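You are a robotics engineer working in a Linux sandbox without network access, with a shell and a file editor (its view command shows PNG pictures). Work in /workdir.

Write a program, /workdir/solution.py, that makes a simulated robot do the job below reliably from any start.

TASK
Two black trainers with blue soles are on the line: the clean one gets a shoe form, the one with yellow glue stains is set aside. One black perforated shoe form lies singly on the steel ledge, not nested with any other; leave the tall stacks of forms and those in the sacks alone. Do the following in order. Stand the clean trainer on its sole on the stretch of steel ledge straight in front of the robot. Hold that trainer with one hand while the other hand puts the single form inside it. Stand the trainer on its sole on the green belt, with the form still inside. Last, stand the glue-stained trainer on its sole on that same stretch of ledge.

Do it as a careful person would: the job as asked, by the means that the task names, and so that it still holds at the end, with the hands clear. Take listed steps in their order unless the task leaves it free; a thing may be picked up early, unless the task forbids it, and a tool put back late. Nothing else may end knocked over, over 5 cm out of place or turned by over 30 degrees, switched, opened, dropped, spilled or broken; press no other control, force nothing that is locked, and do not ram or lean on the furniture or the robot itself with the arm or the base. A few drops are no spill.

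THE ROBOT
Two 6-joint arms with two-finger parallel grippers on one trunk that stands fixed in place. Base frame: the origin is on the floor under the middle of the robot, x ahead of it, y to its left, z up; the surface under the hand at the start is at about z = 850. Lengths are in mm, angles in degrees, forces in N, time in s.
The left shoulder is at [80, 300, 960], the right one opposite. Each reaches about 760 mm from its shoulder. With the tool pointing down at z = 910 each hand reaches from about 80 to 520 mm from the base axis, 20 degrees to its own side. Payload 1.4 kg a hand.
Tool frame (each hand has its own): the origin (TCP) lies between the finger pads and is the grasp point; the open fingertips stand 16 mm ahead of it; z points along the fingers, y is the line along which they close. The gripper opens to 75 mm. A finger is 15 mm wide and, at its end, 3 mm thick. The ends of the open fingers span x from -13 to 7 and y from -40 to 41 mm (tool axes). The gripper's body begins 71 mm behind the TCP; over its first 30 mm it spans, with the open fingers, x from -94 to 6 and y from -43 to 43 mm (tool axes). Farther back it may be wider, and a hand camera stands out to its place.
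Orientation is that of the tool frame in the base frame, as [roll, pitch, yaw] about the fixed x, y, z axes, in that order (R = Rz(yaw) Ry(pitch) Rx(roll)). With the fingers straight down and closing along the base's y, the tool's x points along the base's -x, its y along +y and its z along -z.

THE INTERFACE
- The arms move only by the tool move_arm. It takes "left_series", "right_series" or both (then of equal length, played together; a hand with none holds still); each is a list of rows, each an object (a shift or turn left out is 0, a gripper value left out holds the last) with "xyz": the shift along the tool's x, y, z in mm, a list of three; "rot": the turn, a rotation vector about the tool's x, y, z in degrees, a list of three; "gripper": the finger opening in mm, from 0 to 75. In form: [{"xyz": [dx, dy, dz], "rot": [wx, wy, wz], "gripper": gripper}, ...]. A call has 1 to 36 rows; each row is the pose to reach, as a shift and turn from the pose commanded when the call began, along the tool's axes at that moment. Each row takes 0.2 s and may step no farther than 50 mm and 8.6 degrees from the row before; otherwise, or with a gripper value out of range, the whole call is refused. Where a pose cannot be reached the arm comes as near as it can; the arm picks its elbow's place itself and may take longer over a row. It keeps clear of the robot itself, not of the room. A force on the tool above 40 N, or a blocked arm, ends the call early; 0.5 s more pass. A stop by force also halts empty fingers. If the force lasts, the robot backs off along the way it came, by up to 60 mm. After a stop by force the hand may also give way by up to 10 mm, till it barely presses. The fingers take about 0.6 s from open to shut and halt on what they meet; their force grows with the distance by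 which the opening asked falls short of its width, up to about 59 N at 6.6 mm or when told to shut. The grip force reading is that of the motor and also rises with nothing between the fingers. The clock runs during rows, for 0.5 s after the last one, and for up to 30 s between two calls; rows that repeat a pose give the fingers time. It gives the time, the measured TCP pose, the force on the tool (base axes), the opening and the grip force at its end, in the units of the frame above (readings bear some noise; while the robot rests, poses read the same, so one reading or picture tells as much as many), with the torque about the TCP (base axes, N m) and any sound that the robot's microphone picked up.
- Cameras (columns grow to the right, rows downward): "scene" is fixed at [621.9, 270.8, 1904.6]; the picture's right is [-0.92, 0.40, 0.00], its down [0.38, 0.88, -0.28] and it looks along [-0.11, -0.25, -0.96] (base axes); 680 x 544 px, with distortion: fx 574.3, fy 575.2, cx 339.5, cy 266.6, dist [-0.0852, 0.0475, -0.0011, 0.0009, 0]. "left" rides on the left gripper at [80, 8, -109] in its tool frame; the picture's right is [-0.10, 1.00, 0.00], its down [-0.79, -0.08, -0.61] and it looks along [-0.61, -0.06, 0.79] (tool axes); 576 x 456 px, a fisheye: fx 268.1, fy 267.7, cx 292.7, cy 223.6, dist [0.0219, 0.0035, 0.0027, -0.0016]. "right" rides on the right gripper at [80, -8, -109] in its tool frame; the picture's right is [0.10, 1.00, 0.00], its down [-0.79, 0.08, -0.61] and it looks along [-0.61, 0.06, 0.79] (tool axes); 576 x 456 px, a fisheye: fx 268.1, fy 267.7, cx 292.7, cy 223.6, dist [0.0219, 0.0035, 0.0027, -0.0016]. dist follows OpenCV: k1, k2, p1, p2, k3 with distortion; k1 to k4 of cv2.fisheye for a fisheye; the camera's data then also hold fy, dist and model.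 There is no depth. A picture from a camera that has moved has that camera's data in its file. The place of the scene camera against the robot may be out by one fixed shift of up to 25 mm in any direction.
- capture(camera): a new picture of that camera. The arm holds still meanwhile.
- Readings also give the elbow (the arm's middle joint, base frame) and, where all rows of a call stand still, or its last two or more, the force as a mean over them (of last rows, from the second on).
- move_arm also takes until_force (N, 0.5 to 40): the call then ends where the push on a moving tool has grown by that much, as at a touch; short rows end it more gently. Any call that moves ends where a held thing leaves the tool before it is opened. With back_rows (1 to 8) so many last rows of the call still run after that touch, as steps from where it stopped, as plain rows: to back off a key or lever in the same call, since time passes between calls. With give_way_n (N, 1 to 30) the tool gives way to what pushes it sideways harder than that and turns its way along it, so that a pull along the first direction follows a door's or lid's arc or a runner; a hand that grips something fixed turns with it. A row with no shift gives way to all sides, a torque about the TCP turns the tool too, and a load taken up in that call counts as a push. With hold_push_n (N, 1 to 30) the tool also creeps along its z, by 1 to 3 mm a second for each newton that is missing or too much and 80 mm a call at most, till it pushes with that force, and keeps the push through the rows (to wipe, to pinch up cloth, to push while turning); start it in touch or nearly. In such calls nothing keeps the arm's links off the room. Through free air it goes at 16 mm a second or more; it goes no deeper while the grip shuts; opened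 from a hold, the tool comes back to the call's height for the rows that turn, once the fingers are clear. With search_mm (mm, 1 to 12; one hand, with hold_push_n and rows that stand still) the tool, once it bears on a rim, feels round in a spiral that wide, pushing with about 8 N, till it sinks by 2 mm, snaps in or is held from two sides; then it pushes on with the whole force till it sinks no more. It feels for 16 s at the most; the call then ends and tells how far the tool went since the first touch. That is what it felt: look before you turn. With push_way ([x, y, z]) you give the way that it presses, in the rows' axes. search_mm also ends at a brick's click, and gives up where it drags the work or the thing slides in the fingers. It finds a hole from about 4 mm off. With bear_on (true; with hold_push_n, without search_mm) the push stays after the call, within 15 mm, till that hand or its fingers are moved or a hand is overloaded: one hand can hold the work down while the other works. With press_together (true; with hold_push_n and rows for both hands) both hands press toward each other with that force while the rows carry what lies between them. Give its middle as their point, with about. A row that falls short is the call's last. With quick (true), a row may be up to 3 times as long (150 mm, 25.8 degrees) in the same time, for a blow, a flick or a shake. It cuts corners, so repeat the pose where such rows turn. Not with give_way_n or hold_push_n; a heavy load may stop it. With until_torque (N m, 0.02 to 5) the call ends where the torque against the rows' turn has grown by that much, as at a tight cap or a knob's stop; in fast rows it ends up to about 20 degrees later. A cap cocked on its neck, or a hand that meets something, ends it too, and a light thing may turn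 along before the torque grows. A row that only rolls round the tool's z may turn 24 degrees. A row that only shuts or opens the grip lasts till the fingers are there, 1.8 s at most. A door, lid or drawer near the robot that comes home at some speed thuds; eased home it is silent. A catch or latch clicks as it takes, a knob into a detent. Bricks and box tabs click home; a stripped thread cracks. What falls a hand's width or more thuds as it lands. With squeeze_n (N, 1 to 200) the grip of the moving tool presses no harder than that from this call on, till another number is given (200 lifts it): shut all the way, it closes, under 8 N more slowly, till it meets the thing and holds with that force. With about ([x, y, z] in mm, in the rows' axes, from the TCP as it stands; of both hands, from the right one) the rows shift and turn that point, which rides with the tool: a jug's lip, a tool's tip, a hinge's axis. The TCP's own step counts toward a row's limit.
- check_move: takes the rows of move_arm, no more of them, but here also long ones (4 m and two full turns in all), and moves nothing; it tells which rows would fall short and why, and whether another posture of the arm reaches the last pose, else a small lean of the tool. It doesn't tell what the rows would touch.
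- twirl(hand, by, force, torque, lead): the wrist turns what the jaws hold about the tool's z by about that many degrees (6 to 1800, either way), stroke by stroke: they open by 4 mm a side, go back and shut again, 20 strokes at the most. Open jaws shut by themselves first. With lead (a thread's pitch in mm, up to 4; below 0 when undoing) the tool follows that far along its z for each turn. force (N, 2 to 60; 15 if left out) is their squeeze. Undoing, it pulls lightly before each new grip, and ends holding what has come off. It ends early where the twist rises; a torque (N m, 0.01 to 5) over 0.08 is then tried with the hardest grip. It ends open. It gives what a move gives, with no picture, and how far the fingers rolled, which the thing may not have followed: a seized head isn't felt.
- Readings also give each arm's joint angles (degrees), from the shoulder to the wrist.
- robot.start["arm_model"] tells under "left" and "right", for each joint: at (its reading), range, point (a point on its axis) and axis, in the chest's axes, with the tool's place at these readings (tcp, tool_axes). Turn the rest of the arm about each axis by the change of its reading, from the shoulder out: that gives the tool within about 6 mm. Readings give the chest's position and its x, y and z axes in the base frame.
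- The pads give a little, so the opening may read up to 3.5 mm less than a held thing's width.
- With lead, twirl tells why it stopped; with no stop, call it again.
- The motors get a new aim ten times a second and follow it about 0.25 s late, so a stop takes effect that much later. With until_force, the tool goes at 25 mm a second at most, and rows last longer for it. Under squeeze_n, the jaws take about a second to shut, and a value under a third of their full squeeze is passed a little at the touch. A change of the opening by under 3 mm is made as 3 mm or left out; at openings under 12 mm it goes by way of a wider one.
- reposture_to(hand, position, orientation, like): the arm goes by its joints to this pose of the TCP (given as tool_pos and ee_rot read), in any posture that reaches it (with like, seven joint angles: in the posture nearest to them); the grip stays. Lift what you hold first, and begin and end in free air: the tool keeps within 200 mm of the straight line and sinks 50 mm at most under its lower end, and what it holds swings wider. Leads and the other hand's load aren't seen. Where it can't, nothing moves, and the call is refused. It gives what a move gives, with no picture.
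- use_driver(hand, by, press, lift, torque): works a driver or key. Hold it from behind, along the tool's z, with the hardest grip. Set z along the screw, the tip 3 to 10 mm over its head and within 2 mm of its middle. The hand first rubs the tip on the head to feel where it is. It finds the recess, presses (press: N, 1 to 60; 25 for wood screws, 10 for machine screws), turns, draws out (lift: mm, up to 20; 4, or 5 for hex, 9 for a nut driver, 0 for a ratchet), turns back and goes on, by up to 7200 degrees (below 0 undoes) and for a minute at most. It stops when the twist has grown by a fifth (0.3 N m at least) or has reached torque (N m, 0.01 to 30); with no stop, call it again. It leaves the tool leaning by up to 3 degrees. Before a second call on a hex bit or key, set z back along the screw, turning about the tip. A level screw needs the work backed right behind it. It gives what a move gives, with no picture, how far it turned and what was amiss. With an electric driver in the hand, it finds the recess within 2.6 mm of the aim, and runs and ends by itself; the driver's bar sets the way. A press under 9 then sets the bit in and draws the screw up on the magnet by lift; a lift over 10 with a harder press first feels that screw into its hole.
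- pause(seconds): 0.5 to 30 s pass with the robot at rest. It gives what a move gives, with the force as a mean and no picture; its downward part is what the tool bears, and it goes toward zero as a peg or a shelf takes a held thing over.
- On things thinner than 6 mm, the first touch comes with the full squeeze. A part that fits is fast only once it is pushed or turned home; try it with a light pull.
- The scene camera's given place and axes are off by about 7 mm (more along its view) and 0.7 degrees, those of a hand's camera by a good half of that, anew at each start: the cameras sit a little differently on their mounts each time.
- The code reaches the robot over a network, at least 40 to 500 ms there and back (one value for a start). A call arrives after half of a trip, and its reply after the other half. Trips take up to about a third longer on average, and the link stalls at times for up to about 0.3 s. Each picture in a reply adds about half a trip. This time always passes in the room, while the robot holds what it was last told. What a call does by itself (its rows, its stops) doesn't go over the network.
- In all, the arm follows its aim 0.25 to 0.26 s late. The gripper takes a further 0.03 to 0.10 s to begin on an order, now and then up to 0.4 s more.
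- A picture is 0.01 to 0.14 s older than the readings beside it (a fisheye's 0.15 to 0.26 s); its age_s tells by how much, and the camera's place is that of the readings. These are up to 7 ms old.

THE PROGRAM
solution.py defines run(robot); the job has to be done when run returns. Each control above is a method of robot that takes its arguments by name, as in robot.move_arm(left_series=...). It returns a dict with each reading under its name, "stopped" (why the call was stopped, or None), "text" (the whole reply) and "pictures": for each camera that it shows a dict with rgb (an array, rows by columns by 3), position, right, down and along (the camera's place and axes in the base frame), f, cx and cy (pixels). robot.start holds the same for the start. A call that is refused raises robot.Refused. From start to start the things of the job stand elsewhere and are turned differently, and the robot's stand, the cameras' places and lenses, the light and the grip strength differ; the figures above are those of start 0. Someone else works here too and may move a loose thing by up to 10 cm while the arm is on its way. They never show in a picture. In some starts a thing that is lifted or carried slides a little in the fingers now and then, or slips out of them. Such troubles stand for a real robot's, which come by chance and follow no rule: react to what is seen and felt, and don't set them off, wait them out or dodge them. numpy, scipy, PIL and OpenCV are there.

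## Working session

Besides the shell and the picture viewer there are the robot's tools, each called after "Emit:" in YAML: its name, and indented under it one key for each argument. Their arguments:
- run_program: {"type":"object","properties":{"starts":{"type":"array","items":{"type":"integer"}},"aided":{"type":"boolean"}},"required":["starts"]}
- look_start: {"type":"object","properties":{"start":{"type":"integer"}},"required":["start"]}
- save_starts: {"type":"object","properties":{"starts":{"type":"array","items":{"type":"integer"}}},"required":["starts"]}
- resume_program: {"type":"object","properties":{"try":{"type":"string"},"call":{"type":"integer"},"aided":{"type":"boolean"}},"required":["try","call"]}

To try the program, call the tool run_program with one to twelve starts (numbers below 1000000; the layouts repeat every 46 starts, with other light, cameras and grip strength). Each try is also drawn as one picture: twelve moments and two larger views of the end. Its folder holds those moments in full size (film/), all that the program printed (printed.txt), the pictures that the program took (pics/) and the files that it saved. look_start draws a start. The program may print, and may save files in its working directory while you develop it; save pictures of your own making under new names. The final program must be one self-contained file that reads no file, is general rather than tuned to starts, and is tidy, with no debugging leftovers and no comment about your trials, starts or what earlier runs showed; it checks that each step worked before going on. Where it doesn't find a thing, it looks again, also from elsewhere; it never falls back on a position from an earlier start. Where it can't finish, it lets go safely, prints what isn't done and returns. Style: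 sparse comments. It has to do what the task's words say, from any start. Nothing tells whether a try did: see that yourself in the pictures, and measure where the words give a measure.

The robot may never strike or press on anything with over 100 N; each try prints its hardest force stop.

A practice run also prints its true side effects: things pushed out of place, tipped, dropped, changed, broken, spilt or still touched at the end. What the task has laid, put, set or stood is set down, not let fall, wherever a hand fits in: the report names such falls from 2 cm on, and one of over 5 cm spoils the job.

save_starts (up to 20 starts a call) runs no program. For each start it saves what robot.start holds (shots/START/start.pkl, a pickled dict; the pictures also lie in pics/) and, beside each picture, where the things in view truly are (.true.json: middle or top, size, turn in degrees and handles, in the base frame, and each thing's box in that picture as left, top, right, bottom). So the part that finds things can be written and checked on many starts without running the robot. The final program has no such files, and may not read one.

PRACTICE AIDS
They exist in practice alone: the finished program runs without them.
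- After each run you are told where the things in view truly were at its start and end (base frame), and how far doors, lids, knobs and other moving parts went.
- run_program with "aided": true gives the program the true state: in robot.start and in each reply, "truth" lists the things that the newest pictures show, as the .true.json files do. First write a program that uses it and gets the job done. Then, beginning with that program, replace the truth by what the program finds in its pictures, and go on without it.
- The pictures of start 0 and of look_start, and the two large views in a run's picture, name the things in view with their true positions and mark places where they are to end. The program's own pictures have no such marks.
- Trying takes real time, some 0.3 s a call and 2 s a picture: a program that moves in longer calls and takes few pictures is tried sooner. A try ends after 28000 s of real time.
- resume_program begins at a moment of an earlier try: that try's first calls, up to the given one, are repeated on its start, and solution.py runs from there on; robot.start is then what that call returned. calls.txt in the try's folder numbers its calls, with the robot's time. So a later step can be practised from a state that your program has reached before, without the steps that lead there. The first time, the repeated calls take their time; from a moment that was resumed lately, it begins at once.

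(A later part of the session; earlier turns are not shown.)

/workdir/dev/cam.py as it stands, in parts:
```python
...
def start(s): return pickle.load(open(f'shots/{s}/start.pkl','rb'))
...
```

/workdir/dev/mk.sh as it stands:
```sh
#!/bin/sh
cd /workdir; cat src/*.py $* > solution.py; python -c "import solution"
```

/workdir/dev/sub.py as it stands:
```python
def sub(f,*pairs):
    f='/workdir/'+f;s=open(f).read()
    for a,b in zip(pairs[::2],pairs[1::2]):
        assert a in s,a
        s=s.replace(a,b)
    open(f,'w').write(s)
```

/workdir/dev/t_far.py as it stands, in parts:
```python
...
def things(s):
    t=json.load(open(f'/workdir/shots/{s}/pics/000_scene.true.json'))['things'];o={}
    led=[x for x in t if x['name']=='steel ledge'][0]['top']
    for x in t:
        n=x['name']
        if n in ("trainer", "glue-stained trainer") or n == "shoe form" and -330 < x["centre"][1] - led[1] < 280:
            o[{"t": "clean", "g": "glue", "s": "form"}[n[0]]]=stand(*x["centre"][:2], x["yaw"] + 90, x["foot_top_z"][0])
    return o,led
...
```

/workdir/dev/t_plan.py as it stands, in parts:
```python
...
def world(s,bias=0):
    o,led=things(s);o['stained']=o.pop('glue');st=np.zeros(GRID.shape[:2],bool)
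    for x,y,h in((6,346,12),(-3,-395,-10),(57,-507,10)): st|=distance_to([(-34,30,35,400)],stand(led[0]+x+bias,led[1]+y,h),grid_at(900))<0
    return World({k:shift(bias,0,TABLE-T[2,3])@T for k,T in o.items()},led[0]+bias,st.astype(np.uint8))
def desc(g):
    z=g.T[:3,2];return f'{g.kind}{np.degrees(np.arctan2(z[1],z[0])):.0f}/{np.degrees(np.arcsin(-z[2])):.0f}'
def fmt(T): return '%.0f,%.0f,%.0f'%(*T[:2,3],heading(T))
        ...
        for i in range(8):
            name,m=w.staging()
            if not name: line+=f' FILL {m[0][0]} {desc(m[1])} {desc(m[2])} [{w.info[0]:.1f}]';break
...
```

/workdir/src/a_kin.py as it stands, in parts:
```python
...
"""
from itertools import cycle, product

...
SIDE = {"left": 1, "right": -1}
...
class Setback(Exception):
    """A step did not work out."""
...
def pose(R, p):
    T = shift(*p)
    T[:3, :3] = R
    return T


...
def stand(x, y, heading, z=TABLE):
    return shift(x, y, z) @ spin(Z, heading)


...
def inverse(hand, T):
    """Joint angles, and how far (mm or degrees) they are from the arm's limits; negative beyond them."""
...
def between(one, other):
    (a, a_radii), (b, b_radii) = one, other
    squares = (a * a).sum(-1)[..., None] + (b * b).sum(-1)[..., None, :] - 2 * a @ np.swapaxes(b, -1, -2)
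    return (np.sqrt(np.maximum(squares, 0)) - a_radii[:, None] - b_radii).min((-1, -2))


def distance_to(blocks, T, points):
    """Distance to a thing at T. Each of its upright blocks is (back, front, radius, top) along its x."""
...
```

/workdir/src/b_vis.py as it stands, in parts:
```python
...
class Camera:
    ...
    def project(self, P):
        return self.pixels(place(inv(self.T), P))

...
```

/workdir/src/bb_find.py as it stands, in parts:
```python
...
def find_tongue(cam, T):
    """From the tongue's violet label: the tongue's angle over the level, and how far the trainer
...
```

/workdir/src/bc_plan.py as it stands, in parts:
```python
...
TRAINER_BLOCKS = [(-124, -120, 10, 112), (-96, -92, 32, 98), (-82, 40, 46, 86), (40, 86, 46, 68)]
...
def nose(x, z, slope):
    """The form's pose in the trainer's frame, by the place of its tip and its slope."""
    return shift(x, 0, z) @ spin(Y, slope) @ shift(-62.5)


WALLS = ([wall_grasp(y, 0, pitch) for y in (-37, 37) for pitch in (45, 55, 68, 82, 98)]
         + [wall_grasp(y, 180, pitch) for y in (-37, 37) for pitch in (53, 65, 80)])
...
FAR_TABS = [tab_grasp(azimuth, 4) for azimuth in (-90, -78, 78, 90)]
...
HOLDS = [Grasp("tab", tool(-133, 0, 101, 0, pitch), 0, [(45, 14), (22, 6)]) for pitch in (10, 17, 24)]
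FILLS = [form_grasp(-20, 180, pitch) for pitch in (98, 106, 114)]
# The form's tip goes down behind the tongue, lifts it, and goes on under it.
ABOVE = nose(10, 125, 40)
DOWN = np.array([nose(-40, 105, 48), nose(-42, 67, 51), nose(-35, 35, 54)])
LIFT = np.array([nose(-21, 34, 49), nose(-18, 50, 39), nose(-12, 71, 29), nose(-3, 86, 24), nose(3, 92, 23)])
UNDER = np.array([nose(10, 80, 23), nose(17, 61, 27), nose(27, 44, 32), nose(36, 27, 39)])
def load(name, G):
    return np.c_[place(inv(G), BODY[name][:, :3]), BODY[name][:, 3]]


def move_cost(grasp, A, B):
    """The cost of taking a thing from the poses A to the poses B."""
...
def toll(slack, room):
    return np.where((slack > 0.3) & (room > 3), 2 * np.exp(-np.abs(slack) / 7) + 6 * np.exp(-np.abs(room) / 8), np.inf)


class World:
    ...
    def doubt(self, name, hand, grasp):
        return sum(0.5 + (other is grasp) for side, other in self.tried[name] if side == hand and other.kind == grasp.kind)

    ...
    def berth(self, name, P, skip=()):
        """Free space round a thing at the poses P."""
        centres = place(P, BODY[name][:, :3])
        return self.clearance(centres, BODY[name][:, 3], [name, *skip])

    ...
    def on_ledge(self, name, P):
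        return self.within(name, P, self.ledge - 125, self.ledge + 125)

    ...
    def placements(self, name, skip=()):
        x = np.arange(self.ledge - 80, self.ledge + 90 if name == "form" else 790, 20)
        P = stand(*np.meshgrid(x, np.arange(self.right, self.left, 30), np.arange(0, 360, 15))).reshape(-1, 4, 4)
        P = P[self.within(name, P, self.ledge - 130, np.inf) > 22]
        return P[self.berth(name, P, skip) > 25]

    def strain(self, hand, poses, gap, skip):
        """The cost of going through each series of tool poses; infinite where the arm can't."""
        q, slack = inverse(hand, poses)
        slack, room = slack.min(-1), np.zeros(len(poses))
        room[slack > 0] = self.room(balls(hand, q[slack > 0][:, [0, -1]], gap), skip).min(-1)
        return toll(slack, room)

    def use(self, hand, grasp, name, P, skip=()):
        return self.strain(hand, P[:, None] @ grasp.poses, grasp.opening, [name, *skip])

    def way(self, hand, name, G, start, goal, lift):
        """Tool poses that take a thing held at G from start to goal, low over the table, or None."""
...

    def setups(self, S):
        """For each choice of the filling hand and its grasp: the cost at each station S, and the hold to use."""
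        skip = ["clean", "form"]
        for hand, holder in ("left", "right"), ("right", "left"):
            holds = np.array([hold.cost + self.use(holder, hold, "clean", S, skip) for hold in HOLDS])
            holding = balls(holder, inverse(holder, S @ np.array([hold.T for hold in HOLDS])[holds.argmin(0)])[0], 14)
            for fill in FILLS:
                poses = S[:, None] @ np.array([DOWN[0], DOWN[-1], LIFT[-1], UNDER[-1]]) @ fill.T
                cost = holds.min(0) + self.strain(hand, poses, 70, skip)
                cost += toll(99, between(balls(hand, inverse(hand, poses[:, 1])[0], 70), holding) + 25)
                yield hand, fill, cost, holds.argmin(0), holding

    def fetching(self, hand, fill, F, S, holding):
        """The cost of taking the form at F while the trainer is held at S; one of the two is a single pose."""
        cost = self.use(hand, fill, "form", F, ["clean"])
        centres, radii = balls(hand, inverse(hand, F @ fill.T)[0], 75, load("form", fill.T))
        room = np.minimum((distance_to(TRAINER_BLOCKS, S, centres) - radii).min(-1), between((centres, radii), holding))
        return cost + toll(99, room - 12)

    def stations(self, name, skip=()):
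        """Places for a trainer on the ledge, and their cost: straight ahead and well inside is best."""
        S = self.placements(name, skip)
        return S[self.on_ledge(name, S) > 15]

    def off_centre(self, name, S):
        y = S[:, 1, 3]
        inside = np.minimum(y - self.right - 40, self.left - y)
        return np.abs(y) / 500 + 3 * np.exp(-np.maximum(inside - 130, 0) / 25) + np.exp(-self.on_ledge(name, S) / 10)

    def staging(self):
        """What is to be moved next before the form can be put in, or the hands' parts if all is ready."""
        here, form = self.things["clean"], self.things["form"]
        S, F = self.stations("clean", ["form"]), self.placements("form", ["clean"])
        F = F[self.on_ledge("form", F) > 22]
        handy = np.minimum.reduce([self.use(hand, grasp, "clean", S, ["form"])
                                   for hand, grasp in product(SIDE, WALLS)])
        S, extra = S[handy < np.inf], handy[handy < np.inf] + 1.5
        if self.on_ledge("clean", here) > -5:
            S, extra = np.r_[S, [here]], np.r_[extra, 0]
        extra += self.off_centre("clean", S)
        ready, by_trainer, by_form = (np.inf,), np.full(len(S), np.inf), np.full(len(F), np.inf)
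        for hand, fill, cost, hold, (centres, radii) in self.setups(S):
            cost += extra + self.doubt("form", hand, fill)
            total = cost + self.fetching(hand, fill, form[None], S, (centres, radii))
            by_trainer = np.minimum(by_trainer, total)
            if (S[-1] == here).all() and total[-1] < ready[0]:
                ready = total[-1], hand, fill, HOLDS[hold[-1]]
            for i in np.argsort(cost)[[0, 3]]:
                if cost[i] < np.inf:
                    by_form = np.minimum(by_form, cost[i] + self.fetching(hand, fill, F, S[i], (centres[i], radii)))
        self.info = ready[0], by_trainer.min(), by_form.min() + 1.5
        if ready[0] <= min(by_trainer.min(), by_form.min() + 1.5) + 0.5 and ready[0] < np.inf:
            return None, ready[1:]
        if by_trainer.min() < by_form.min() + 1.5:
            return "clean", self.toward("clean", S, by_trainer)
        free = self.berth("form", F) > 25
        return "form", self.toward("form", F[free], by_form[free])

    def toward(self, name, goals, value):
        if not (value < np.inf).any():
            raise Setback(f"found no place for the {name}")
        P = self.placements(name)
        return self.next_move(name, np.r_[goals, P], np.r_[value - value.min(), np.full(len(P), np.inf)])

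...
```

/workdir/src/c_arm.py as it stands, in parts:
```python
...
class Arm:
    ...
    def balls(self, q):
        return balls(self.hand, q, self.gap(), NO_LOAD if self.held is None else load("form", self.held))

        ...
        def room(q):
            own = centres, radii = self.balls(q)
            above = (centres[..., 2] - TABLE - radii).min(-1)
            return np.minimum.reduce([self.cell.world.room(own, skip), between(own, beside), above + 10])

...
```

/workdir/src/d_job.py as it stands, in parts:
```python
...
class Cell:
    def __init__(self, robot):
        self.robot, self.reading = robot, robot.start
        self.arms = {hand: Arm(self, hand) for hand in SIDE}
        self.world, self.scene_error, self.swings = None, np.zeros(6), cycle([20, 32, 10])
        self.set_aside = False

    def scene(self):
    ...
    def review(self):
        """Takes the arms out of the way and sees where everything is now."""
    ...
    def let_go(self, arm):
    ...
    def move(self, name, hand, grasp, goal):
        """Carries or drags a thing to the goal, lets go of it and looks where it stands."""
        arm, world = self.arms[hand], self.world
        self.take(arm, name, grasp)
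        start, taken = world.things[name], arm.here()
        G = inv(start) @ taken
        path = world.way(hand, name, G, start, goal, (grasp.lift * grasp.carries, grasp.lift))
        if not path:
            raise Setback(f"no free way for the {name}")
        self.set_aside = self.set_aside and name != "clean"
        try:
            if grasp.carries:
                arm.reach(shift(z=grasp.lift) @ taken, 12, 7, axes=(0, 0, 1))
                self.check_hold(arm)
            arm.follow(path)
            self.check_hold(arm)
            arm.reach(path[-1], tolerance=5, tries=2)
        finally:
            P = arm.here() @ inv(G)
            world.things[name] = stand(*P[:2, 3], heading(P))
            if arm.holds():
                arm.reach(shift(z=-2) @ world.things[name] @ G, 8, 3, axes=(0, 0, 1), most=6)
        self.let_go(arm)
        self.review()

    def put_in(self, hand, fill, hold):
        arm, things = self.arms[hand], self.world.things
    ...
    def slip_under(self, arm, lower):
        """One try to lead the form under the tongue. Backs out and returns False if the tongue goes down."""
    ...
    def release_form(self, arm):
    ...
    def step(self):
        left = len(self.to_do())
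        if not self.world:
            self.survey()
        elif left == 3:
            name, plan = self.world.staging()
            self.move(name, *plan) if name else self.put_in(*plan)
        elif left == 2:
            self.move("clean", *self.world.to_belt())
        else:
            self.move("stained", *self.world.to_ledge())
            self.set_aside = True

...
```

```bash
cd /workdir; cat > /tmp/m.py <<'E'
import sys;sys.argv=['x','[]']
exec(open('/workdir/dev/t_plan.py').read())
for s in 25,28,20:
    w=world(s);print(s,w.ledge,w.right,w.left)
    S=w.stations('clean',['form']);skip=['clean','form']
    handy=np.minimum.reduce([w.use(hand, grasp, "clean", S, ["form"]) for hand, grasp in product(SIDE, WALLS)])
    for hand,fill,cost,hold,holding in w.setups(S):
        t=cost+handy+w.off_centre('clean',S);i=t.argmin()
        if t[i]==np.inf: continue
        poses=S[i]@np.array([DOWN[0], DOWN[-1], LIFT[-1], UNDER[-1]])@fill.T;q,sl=inverse(hand,poses)
        o='left' if hand=='right' else 'right';h=HOLDS[hold[i]];qh,sh=inverse(o,S[i]@h.poses)
        F=w.placements('form',['clean']);F=F[w.on_ledge('form',F)>22];f=w.fetching(hand,fill,F,S[i],(holding[0][i],holding[1]));k=f.argmin()
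        print('  ',hand,desc(fill),fmt(S[i]),'cost %.1f handy %.1f off %.1f'%(cost[i],handy[i],w.off_centre('clean',S)[i]),'slack',sl.round(),'room',w.room(balls(hand,q,70),skip).round(),'hold',sh.round(),w.room(balls(o,qh,40),skip).round(),'fetch %.1f'%f[k],fmt(F[k]),(f<f[k]+1).sum())
E
python /tmp/m.py
```

```text
25 480.0 -455.0 205.0
   right form-0/82 420,-215,-90 cost 0.6 handy 0.0 off 0.8 slack [13. 29.  9. 23.] room [93. 85. 99. 60.] hold [36. 37. 39.] [37. 44. 52.] fetch inf 440,-365,165 0
   right form-0/74 420,-215,-90 cost 1.1 handy 0.0 off 0.8 slack [ 8. 26.  4. 22.] room [ 99.  88. 107.  68.] hold [36. 37. 39.] [37. 44. 52.] fetch 5.3 520,25,90 1
   right form-0/66 420,-245,-90 cost 1.6 handy 0.1 off 1.2 slack [ 3. 20.  2. 19.] room [ 88.  77. 101.  57.] hold [38. 40. 42.] [48. 57. 63.] fetch 1.4 540,-5,90 2
28 480.0 -355.0 305.0
   left form-0/82 420,125,90 cost 1.2 handy 0.0 off 0.8 slack [20. 41.  5. 30.] room [61. 52. 66. 28.] hold [28. 29. 31.] [71. 79. 89.] fetch inf 440,-265,165 0
   right form-0/82 420,-115,-90 cost 1.2 handy 0.0 off 0.6 slack [21. 42.  4. 30.] room [93. 85. 99. 60.] hold [27. 29. 30.] [40. 50. 58.] fetch 4.8 540,-205,90 1
   right form-0/74 420,-175,-90 cost 1.6 handy 0.0 off 2.5 slack [10. 30.  2. 23.] room [66. 55. 74. 35.] hold [32. 34. 36.] [66. 77. 85.] fetch inf 440,-265,165 0
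20 430.0 -405.0 255.0
   left form-0/82 370,45,90 cost 1.0 handy 0.0 off 0.4 slack [30. 53.  5. 38.] room [73. 69. 81. 44.] hold [23. 24. 26.] [57. 66. 78.] fetch 4.4 490,45,-105 1
   right form-0/82 370,-165,-90 cost 0.4 handy 0.0 off 0.7 slack [23. 41. 14. 32.] room [93. 85. 99. 60.] hold [33. 36. 38.] [38. 46. 52.] fetch 1.7 490,-255,105 2
   right form-0/74 370,-165,-90 cost 0.7 handy 0.0 off 0.7 slack [17. 36.  8. 28.] room [ 98.  88. 107.  68.] hold [33. 36. 38.] [38. 46. 52.] fetch 2.2 490,-225,105 9
   right form-0/66 370,-195,-90 cost 1.2 handy 0.0 off 1.1 slack [10. 28.  4. 24.] room [ 88.  77. 101.  57.] hold [36. 39. 41.] [48. 57. 65.] fetch 0.9 470,75,105 5
```

```bash
cd /workdir; cat > /tmp/e.py <<'E'
exec(open('/workdir/dev/sub.py').read())
s=open('src/bc_plan.py').read()
a,b=s.index('    def setups('),s.index('    def stations(')
s=s[:a]+'''    def setups(self, S, F):
        """For each filling hand and grasp: the cost with the trainer at each S and the form at each F, and the holds."""
        skip = ["clean", "form"]
        for hand, holder in ("left", "right"), ("right", "left"):
            holds = np.array([hold.cost + self.use(holder, hold, "clean", S, skip) for hold in HOLDS])
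            holding, radii = balls(holder, inverse(holder, S @ np.array([hold.T for hold in HOLDS])[holds.argmin(0)])[0], 14)
            for fill in FILLS:
                poses = S[:, None] @ np.array([DOWN[0], DOWN[-1], LIFT[-1], UNDER[-1]]) @ fill.T
                filling = holds.min(0) + self.strain(hand, poses, 70, skip) + self.doubt("form", hand, fill)
                filling += toll(99, between(balls(hand, inverse(hand, poses[:, 1])[0], 70), (holding, radii)) + 25)
                taking = self.use(hand, fill, "form", F, skip)
                cost, open_to = filling[:, None] + taking, taking < np.inf
                taker = balls(hand, inverse(hand, F[open_to] @ fill.T)[0], 75, load("form", fill.T))
                for i in np.flatnonzero(filling < np.inf):
                    room = (distance_to(TRAINER_BLOCKS, S[i], taker[0]) - taker[1]).min(-1)
                    cost[i, open_to] += toll(99, np.minimum(room, between(taker, (holding[i], radii))) - 6)
                yield hand, fill, cost, holds.argmin(0)

'''+s[b:]
a,b=s.index('    def staging('),s.index('    def toward(')
s=s[:a]+'''    def staging(self, effort):
        """What is to be moved next before the form can be put in, or the hands' parts if all is ready.
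        The effort is what one more move counts for."""
        here, form = self.things["clean"], self.things["form"]
        S, F = self.stations("clean", ["form"]), self.placements("form", ["clean"])
        F = F[self.on_ledge("form", F) > 18]
        handy = np.minimum.reduce([self.use(hand, grasp, "clean", S, ["form"]) for hand, grasp in product(SIDE, WALLS)])
        S, extra = S[handy < np.inf], handy[handy < np.inf] + effort
        S, extra = np.r_[S, [here]], np.r_[extra, 0 if self.on_ledge("clean", here) > -5 else np.inf]
        extra += self.off_centre("clean", S)
        setups = list(self.setups(S, np.r_[F, [form]]))
        cost = np.minimum.reduce([cost for _, _, cost, _ in setups]) + extra[:, None]
        by_trainer, by_form = cost[:-1, -1], cost[:, :-1].min(0) + effort
        by_form[self.berth("form", F) < 22] = np.inf
        self.info = cost[-1, -1], by_trainer.min(), by_form.min()
        if cost[-1, -1] < min(by_trainer.min(), by_form.min()) + 0.5:
            hand, fill, _, holds = min(setups, key=lambda setup: setup[2][-1, -1])
            return None, (hand, fill, HOLDS[holds[-1]])
        for name, goals, value in sorted([("clean", S[:-1], by_trainer), ("form", F, by_form)], key=lambda way: way[2].min()):
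            with suppress(Setback):
                return name, self.toward(name, goals, value)
        raise Setback("found no way to bring the trainer and the form together")

'''+s[b:]
open('src/bc_plan.py','w').write(s)
sub('src/bc_plan.py','(98, 106, 114)','(91, 98, 106, 114)',
'nose(-42, 67, 51), nose(-35, 35, 54)','nose(-43, 60, 48), nose(-34, 36, 52)',
'''        return np.abs(y) / 500 + 3 * np.exp(-np.maximum(inside - 130, 0) / 25) + np.exp(-self.on_ledge(name, S) / 10)''',
'''        return np.abs(y) / 500 + 3 * np.exp(-np.maximum(inside - 130, 0) / 25) + np.exp(-self.on_ledge(name, S).clip(-9) / 10)''')
sub('src/a_kin.py','from itertools','from contextlib import suppress\nfrom itertools')
sub('src/d_job.py','self.world.staging()','self.world.staging(1.5 + 0.7 * max(self.moves - 2, 0))',
'self.set_aside = False\n','self.set_aside, self.moves = False, 0\n',
'''        self.let_go(arm)
        self.review()

    def put_in''','''        self.moves += 1
        self.let_go(arm)
        self.review()

    def put_in''')
sub('dev/t_plan.py','w.staging()','w.staging(1.5+0.7*max(i-2,0))')
E
python /tmp/e.py;  cat > /tmp/m.py <<'E'
import sys;sys.argv=['x','[]']
exec(open('/workdir/dev/t_plan.py').read())
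cam=Camera(start(0)['pictures']['left']);mount=pose(Rot.from_matrix(np.c_[[-.097,.995,0],np.cross([-.609,-.06,.791],[-.097,.995,0]),[-.609,-.06,.791]]).as_matrix(),[80,7.9,-109.4])
for f in FILLS:
    o=[]
    for st in [ABOVE,*DOWN]:
        cam.T=st@f.T@mount;o.append((cam.T[[0,2],3].round(),cam.project([[-17.7,0,67.5]])[0].round()))
    print(desc(f),*o)
w=world(7);w.things['form']=stand(470,26,104)
P=w.placements('clean')
for g in FAR_TABS:
    c=w.use('right',g,'clean',P)+move_cost(g,w.things['clean'],P)
    print(desc(g),w.use('right',g,'clean',w.things['clean'][None]),(c<99).sum(),[(fmt(P[i]),bool(w.way('right','clean',g.T,w.things['clean'],P[i],(0,8)))) for i in np.argsort(c)[[0,5,20]]])
E
python /tmp/m.py; cat > dev/plans <<'E'
#!/bin/bash
cd /workdir; (python dev/t_plan.py "range(0,46,2)" > /tmp/p0.txt & python dev/t_plan.py "range(1,46,2)" > /tmp/p1.txt; wait); sort -n /tmp/p0.txt /tmp/p1.txt | sed 's/>[-0-9,]*//g; s/:form[-0-9/]*//g; s/FILL \(.\) form-*[0-9]*.\([0-9]*\) tab0.[0-9]*/FILL\1\2/; s/:wall/w/g; s/:dial/d/g; s/:tab/t/g; s/\/[0-9]*//g' | cut -c1-170
E
chmod +x dev/plans; dev/plans
```

```text
form-0/89 (array([ 89., 226.]), array([278.,  22.])) (array([ 52., 194.]), array([265., -42.])) (array([ 49., 149.]), array([266.,  10.])) (array([ 64., 118.]), array([273.,  81.]))
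form-0/82 (array([ 82., 243.]), array([280.,  35.])) (array([ 47., 212.]), array([269., -29.])) (array([ 44., 167.]), array([268.,   9.])) (array([ 61., 136.]), array([274.,  70.]))
form-0/74 (array([ 72., 261.]), array([282.,  50.])) (array([ 40., 231.]), array([272., -14.])) (array([ 37., 186.]), array([271.,  12.])) (array([ 54., 156.]), array([275.,  63.]))
form-0/66 (array([ 59., 277.]), array([285.,  66.])) (array([ 30., 249.]), array([275.,   1.])) (array([ 27., 204.]), array([273.,  18.])) (array([ 46., 175.]), array([276.,  59.]))
tab-90/4 [inf] 21 [('630,-65,60', False), ('590,-35,60', False), ('630,-65,45', False)]
tab-78/4 [inf] 30 [('650,-35,60', False), ('590,-35,60', False), ('590,-65,45', False)]
tab78/4 [inf] 284 [('770,85,-15', True), ('750,25,-15', True), ('750,85,-15', True)]
tab90/4 [inf] 297 [('750,25,-30', True), ('770,-5,-30', True), ('750,-5,-15', True)]
 0 Fl Cld170 Clw180 FILLl82 [2.6] Crt-15 Srd100 9s
 1 Fr Crt0 Clw0 FILLr89 [2.0] Clw0 Crt0 Srw0 10s
 2 Fr Cld110[8] Crw180 FILLr89 [1.8] Clw0 Crt0 Srd-140 9s
 3 Fr Cld-130[5] Crw180 FILLr89 [2.1] Clw0 Crt0 Srd-170 Srw180 11s
 4 Fl Clt-78[6] Crw0 FILLl89 [2.0] Crw0 Clt0 Slt0 8s
 5 Fr Crd180 Crw180 FILLr89 [2.2] Clw0 Crt0 Srd140 9s
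 6 Fr Crd-100 Crw180 FILLr89 [1.7] Clw0 Crt0 Slt0 10s
 7 Fr Crt78[6] Clw0 FILLr89 [2.2] Clw0 Crt0 Srd-110 Srw180 12s
 8 Fr Crt0 Clw0 FILLr89 [2.1] Clw0 Crt0 Srd-110 11s
 9 Crd-140 Crw180 FILLr66 [3.3] Clt0 Srd180 Srw180 10s
10 Fr Crd140 FILLr82 [2.0] Clw0 Crt0 Srt0 9s
11 Fr Cld-120[14] Clw180 Crw180 FILLr89 [1.9] Clw0 Crt0 Srt-15 14s
12 Fl Cld80[5] Clw180 FILLl89 [1.8] Crt-15 Srd120 9s
13 Fl Cld-90[5] Crd-130 Clw180 FILLl89 [1.6] Crt-15 Srd180 11s
14 Fl Cld130 Clw180 FILLl89 [4.6] Cld-120 Sld-80[6] Slw180 9s
15 Fl Clt90[8] Clw180 FILLl82 [2.5] Crt-15 FAIL found no way to move the stained 10s
16 Fl Cld180 Clw180 FILLl89 [2.3] Crt-15 Srd130 9s
17 Clt-15 Clw0 FILLr82 [2.6] Clw0 Srd-110 7s
18 Fl Cld-160 Clw180 FILLl89 [1.9] Crw0 Crt0 Srd120 10s
19 Fl Crd160 Clw180 FILLl89 [2.2] Crw0 Crt0 Srw0 8s
20 Fr Clw0 FILLr89 [2.0] Clw0 Crt0 Srt0 7s
22 Fr Cld-140 Clw180 FILLl89 [2.8] Crt-15 Srd100 9s
23 Fl Clw0 FILLr82 [4.2] Clw0 Clt0 Srd130 8s
24 Fr Cld-170 Crw180 FILLr89 [1.7] Clt15 Srd150 10s
25 Fr Clt90[6] FILLr89 [3.2] Clw0 Crt0 Srt0 6s
26 Fl Fl Crd150 Crw180 FILLr66 [2.9] Clt0 Srd90 11s
27 Fl Cld110 Clw180 FILLl89 [1.9] Crt0 Srw0 9s
28 Fl Fr Clt78[6] FILLr89 [4.8] Clw0 Crt0 Srt0 7s
29 Fl Cld-120[7] Cld180 Clw180 FILLl89 [1.9] Crw0 Clt0 Srd90 13s
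30 Fl Crt0 Crw0 FILLl89 [2.6] Crw0 Clt0 Srd110 10s
31 Fr Crd-150 Crw180 FILLr89 [2.4] Clw0 Crt0 Srd140 11s
32 Fl Clt0 Crw0 FILLl89 [3.3] Crt-15 Srd-170[11] 10s
33 Fl Fr Crt0 Clw0 FILLr89 [3.1] Clw0 Crt0 Srd90 8s
34 Fl Clt0 Crw0 FILLl74 [2.1] Crt-15 Slt0 9s
35 Fr Crt0 Clw0 FILLr89 [2.0] Clw0 Crt0 Srd-120 11s
36 Fl Cld-170 Clw180 FILLl89 [2.9] Crw0 Crt0 Srd160 10s
37 Fl Cld180 Clw180 FILLl89 [2.6] Crw0 Clt0 Slt78[7] 13s
38 Fr Crd-90 Crw180 FILLr89 [1.8] Clt0 Srd-120 10s
39 Fl Crt-78[8] Crw180 FILLr89 [4.0] Clt15 Srd180 10s
40 Fl Cld180 Crw180 FILLr74 [3.9] Clw0 Crt0 Srt0 11s
41 Fl Crd-130[5] Crw180 FILLr74 [3.4] Clt0 Srw0 9s
42 Fl Crd-150 Crw180 FILLr66 [3.2] Clt0 Srw0 8s
43 Fl Clt15 FILLr66 [3.0] Clt0 Srt0 8s
44 Fl Cld170 Clw180 FILLl89 [2.4] Crw0 Clw0 Slt15 9s
45 Fl Cld160 Clw180 FILLl82 [2.7] Crt-15 Slt0 9s
```

```bash
cd /workdir; cat > /tmp/e.py <<'E'
exec(open('/workdir/dev/sub.py').read())
sub('src/bc_plan.py','nose(-43, 60, 48)','nose(-41, 53, 51)')
E
python /tmp/e.py; sed -i '/^w=world(7)/,$d' /tmp/m.py; python /tmp/m.py | cut -c1-220
dev/mk.sh dev/hooks.py; echo built
```

```text
form-0/89 (array([ 89., 226.]), array([278.,  22.])) (array([ 52., 194.]), array([265., -42.])) (array([ 55., 137.]), array([268.,  31.])) (array([ 64., 118.]), array([273.,  81.]))
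form-0/82 (array([ 82., 243.]), array([280.,  35.])) (array([ 47., 212.]), array([269., -29.])) (array([ 52., 155.]), array([270.,  26.])) (array([ 61., 136.]), array([274.,  70.]))
form-0/74 (array([ 72., 261.]), array([282.,  50.])) (array([ 40., 231.]), array([272., -14.])) (array([ 45., 175.]), array([272.,  26.])) (array([ 54., 156.]), array([275.,  63.]))
form-0/66 (array([ 59., 277.]), array([285.,  66.])) (array([ 30., 249.]), array([275.,   1.])) (array([ 36., 193.]), array([274.,  29.])) (array([ 46., 175.]), array([276.,  59.]))
built
```

Emit:
run_program:
  starts: [0,7,17,25,2,11,28,33,37,39,43,13]
  aided: true

```text
start 0: the program ran to its end; ended at 140 s after 69 calls; force stops 0; side effects: none; picture: runs/022_start0/film.png
truly, at the start (base frame, mm): trainer middle [801.0, 183.0, 903.0], turned 110.0 degrees; steel ledge top [430.0, 50.0, 850.0], turned -90.0 degrees; shoe form middle [478.0, 0.0, 869.0], turned -123.0 degrees; green belt top [840.0, 200.0, 848.0], turned -90.0 degrees; glue-stained trainer middle [809.0, -122.0, 903.0], turned 170.0 degrees; shoe form middle [436.0, 396.0, 884.0], turned -78.0 degrees; shoe form middle [436.0, 396.0, 892.0], turned -78.0 degrees; shoe form middle [436.0, 396.0, 877.0], turned -78.0 degrees; shoe form middle [436.0, 396.0, 899.0], turned -78.0 degrees; shoe form middle [436.0, 396.0, 869.0], turned -78.0 degrees; shoe form middle [436.0, 396.0, 906.0], turned -78.0 degrees; shoe form middle [436.0, 396.0, 914.0], turned -78.0 degrees; shoe form middle [436.0, 396.0, 921.0], turned -78.0 degrees; shoe form middle [436.0, 396.0, 929.0], turned -78.0 degrees; shoe form middle [436.0, 396.0, 936.0], turned -78.0 degrees; shoe form middle [427.0, -345.0, 884.0], turned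 -100.0 degrees
truly, at the end (base frame, mm): trainer middle [801.0, 183.0, 903.0], turned 110.0 degrees; steel ledge top [430.0, 50.0, 850.0], turned -90.0 degrees; shoe form middle [626.0, -42.0, 868.0], turned -111.0 degrees; green belt top [840.0, 200.0, 848.0], turned -90.0 degrees; glue-stained trainer middle [809.0, -122.0, 903.0], turned 170.0 degrees; shoe form middle [427.0, -345.0, 1040.0], turned -100.0 degrees; shoe form middle [427.0, -345.0, 1048.0], turned -100.0 degrees; shoe form middle [427.0, -345.0, 1033.0], turned -100.0 degrees; shoe form middle [427.0, -345.0, 1055.0], turned -100.0 degrees; shoe form middle [426.0, -345.0, 1025.0], turned -100.0 degrees; shoe form middle [427.0, -345.0, 1063.0], turned -100.0 degrees; shoe form middle [426.0, -345.0, 1018.0], turned -100.0 degrees; shoe form middle [426.0, -345.0, 1010.0], turned -100.0 degrees; shoe form middle [427.0, -345.0, 1003.0], turned -100.0 degrees; shoe form middle [427.0, -345.0, 995.0], turned -100.0 degrees; shoe form middle [427.0, -345.0, 988.0], turned -100.0 degrees
Setback: the left hand has no hold on the form
Setback: the right hand has no hold on the form
Setback: found no way to bring the trainer and the form together
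Setback: found no way to bring the trainer and the form together
Setback: found no way to bring the trainer and the form together
Setback: found no way to bring the trainer and the form together
Setback: found no way to bring the trainer and the form together
Setback: found no way to bring the trainer and the form together
Setback: found no way to bring the trainer and the form together
Setback: found no way to bring the trainer and the form together
Setback: found no way to bring the trainer and the form together
Setback: found no way to bring the trainer and the form together
Not done: stand the clean trainer on the ledge and put the form in
Not done: stand the clean trainer on the belt
Not done: stand the stained trainer on the ledge
real s 249 calls 69 {'move_arm': 104, 'reposture_to': 2, 'pause': 9, 'capture': 67}

start 7: the program ran to its end; ended at 1375 s after 852 calls; force stops 0; side effects: none; picture: runs/022_start7/film.png
truly, at the start (base frame, mm): trainer middle [731.0, 77.0, 903.0], turned -125.0 degrees; steel ledge top [430.0, -100.0, 850.0], turned -90.0 degrees; shoe form middle [455.0, -68.0, 869.0], turned -61.0 degrees; glue-stained trainer middle [773.0, -252.0, 903.0], turned 12.0 degrees; shoe form middle [436.0, 246.0, 884.0], turned -78.0 degrees; shoe form middle [436.0, 246.0, 892.0], turned -78.0 degrees; shoe form middle [436.0, 246.0, 877.0], turned -78.0 degrees; shoe form middle [436.0, 246.0, 899.0], turned -78.0 degrees; shoe form middle [436.0, 246.0, 869.0], turned -78.0 degrees; shoe form middle [436.0, 246.0, 906.0], turned -78.0 degrees; shoe form middle [436.0, 246.0, 914.0], turned -78.0 degrees; shoe form middle [436.0, 246.0, 921.0], turned -78.0 degrees; shoe form middle [436.0, 246.0, 929.0],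 turned -78.0 degrees; shoe form middle [436.0, 246.0, 936.0], turned -78.0 degrees; shoe form middle [436.0, 246.0, 944.0], turned -78.0 degrees; shoe form middle [436.0, 246.0, 951.0], turned -78.0 degrees
truly, at the end (base frame, mm): trainer middle [775.0, 60.0, 903.0], turned -74.0 degrees; steel ledge top [430.0, -100.0, 850.0], turned -90.0 degrees; shoe form middle [747.0, 51.0, 889.0], turned -68.0 degrees; glue-stained trainer middle [429.0, -43.0, 905.0], turned 161.0 degrees; shoe form middle [436.0, 247.0, 1025.0], turned -77.0 degrees; shoe form middle [436.0, 247.0, 1018.0], turned -77.0 degrees; shoe form middle [436.0, 247.0, 1032.0], turned -77.0 degrees; shoe form middle [436.0, 247.0, 1010.0], turned -77.0 degrees; shoe form middle [436.0, 247.0, 1040.0], turned -77.0 degrees; shoe form middle [436.0, 247.0, 1003.0], turned -77.0 degrees; shoe form middle [436.0, 247.0, 1047.0], turned -77.0 degrees; shoe form middle [436.0, 246.0, 995.0], turned -77.0 degrees; shoe form middle [436.0, 247.0, 1055.0], turned -77.0 degrees; shoe form middle [436.0, 246.0, 988.0], turned -77.0 degrees; shoe form middle [436.0, 247.0, 1062.0], turned -77.0 degrees; shoe form middle [436.0, 246.0, 981.0], turned -77.0 degrees
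truly, parts that move: shoe tongue turns from -62 (shut) to 60 (open) degrees: -19.7 at the start, -25.5 to 60 on the way, -19.7 at the end; lacing dial turns from 0 (shut) to 180 (open) degrees: 0 at the start, 0 to 24.8 on the way, 24.6 at the end
Setback: the form is not where it was
Setback: the right hand has no hold on the form
Setback: the clean is not where it was
Setback: the clean is not where it was
Setback: the clean is not where it was
Setback: the clean is not where it was
Setback: the clean is not where it was
Setback: the clean is not where it was
Setback: the clean is not where it was
real s 3340 calls 852 {'move_arm': 2523, 'reposture_to': 2, 'pause': 520, 'capture': 198}

start 17: the program ran to its end; ended at 557 s after 297 calls; force stops 0; side effects: none; picture: runs/022_start17/film.png
truly, at the start (base frame, mm): trainer middle [744.0, 167.0, 903.0], turned -61.0 degrees; steel ledge top [430.0, 50.0, 850.0], turned -90.0 degrees; shoe form middle [505.0, -12.0, 869.0], turned 1.0 degrees; glue-stained trainer middle [755.0, -152.0, 903.0], turned 12.0 degrees; shoe form middle [436.0, 396.0, 884.0], turned -78.0 degrees; shoe form middle [436.0, 396.0, 892.0], turned -78.0 degrees; shoe form middle [436.0, 396.0, 877.0], turned -78.0 degrees; shoe form middle [436.0, 396.0, 899.0], turned -78.0 degrees; shoe form middle [436.0, 396.0, 869.0], turned -78.0 degrees; shoe form middle [436.0, 396.0, 906.0], turned -78.0 degrees; shoe form middle [436.0, 396.0, 914.0], turned -78.0 degrees; shoe form middle [436.0, 396.0, 921.0], turned -78.0 degrees; shoe form middle [436.0, 396.0, 929.0], turned -78.0 degrees; shoe form middle [436.0, 396.0, 936.0], turned -78.0 degrees; shoe form middle [427.0, -345.0, 884.0], turned -100.0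 degrees; shoe form middle [427.0, -345.0, 892.0], turned -100.0 degrees
truly, at the end (base frame, mm): trainer middle [772.0, 182.0, 903.0], turned -75.0 degrees; steel ledge top [430.0, 50.0, 850.0], turned -90.0 degrees; shoe form middle [742.0, 173.0, 889.0], turned -77.0 degrees; glue-stained trainer middle [438.0, 21.0, 905.0], turned 19.0 degrees; shoe form middle [427.0, -345.0, 1040.0], turned -100.0 degrees; shoe form middle [427.0, -345.0, 1048.0], turned -100.0 degrees; shoe form middle [427.0, -345.0, 1033.0], turned -100.0 degrees; shoe form middle [427.0, -345.0, 1055.0], turned -100.0 degrees; shoe form middle [426.0, -345.0, 1025.0], turned -100.0 degrees; shoe form middle [427.0, -345.0, 1063.0], turned -100.0 degrees; shoe form middle [426.0, -345.0, 1018.0], turned -100.0 degrees; shoe form middle [426.0, -345.0, 1010.0], turned -100.0 degrees; shoe form middle [427.0, -345.0, 1003.0], turned -100.0 degrees; shoe form middle [427.0, -345.0, 995.0], turned -100.0 degrees; shoe form middle [427.0, -345.0, 988.0], turned -100.0 degrees; shoe form middle [427.0, -345.0, 980.0], turned -100.0 degrees
truly, parts that move: shoe tongue turns from -62 (shut) to 60 (open) degrees: -19.7 at the start, -21.9 to 60 on the way, -20 at the end; lacing dial turns from 0 (shut) to 180 (open) degrees: 0 at the start, 0 to 26 on the way, 26 at the end
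real s 1020 calls 297 {'move_arm': 762, 'reposture_to': 3, 'pause': 114, 'capture': 92}

start 25: the program ran to its end; ended at 473 s after 252 calls; force stops 0; side effects: shoe tipped; picture: runs/022_start25/film.png
truly, at the start (base frame, mm): trainer middle [751.0, 34.0, 903.0], turned -150.0 degrees; steel ledge top [480.0, -100.0, 850.0], turned -90.0 degrees; shoe form middle [397.0, -48.0, 869.0], turned -29.0 degrees; green belt top [890.0, 50.0, 848.0], turned -90.0 degrees; glue-stained trainer middle [827.0, -209.0, 903.0], turned -93.0 degrees; shoe form middle [486.0, 246.0, 884.0], turned -78.0 degrees; shoe form middle [486.0, 246.0, 892.0], turned -78.0 degrees; shoe form middle [486.0, 246.0, 877.0], turned -78.0 degrees; shoe form middle [486.0, 246.0, 899.0], turned -78.0 degrees; shoe form middle [486.0, 246.0, 869.0], turned -78.0 degrees; shoe form middle [486.0, 246.0, 906.0], turned -78.0 degrees; shoe form middle [486.0, 246.0, 914.0], turned -78.0 degrees; shoe form middle [486.0, 246.0, 921.0], turned -78.0 degrees; shoe form middle [486.0, 246.0, 929.0], turned -78.0 degrees; shoe form middle [486.0, 246.0, 936.0], turned -78.0 degrees; shoe form middle [486.0, 246.0, 944.0], turned -78.0 degrees
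truly, at the end (base frame, mm): trainer middle [473.0, -146.0, 893.0], turned -7.0 degrees; steel ledge top [480.0, -100.0, 850.0], turned -90.0 degrees; shoe form middle [533.0, -313.0, 869.0], turned -17.0 degrees; green belt top [890.0, 50.0, 848.0], turned -90.0 degrees; glue-stained trainer middle [827.0, -209.0, 903.0], turned -93.0 degrees; shoe form middle [485.0, 246.0, 1033.0], turned -77.0 degrees; shoe form middle [485.0, 246.0, 1040.0], turned -77.0 degrees; shoe form middle [485.0, 246.0, 1025.0], turned -77.0 degrees; shoe form middle [485.0, 246.0, 1047.0], turned -77.0 degrees; shoe form middle [485.0, 246.0, 1018.0], turned -77.0 degrees; shoe form middle [485.0, 246.0, 1055.0], turned -77.0 degrees; shoe form middle [485.0, 246.0, 1010.0], turned -77.0 degrees; shoe form middle [485.0, 246.0, 1062.0], turned -77.0 degrees; shoe form middle [485.0, 246.0, 1003.0], turned -77.0 degrees; shoe form middle [485.0, 246.0, 1070.0], turned -77.0 degrees; shoe form middle [485.0, 246.0, 995.0], turned -77.0 degrees
truly, parts that move: shoe tongue turns from -62 (shut) to 60 (open) degrees: -19.7 at the start, -19.7 to -1.9 on the way, -1.9 at the end; lacing dial turns from 0 (shut) to 180 (open) degrees: 0 at the start, 0 to 0 on the way, 0 at the end
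Setback: did not find: clean, stained
Setback: did not find: clean, stained
Setback: did not find: clean, stained
Setback: did not find: clean, stained
Setback: did not find: clean, stained
Setback: did not find: clean, stained
Setback: did not find: clean, stained
Setback: did not find: clean, stained
Setback: did not find: clean, stained
Setback: did not find: clean, stained
Setback: did not find: clean, stained
Setback: the clean is not where it was
Setback: did not find: clean, stained
Setback: did not find: clean, stained
Not done: stand the clean trainer on the ledge and put the form in
Not done: stand the clean trainer on the belt
Not done: stand the stained trainer on the ledge
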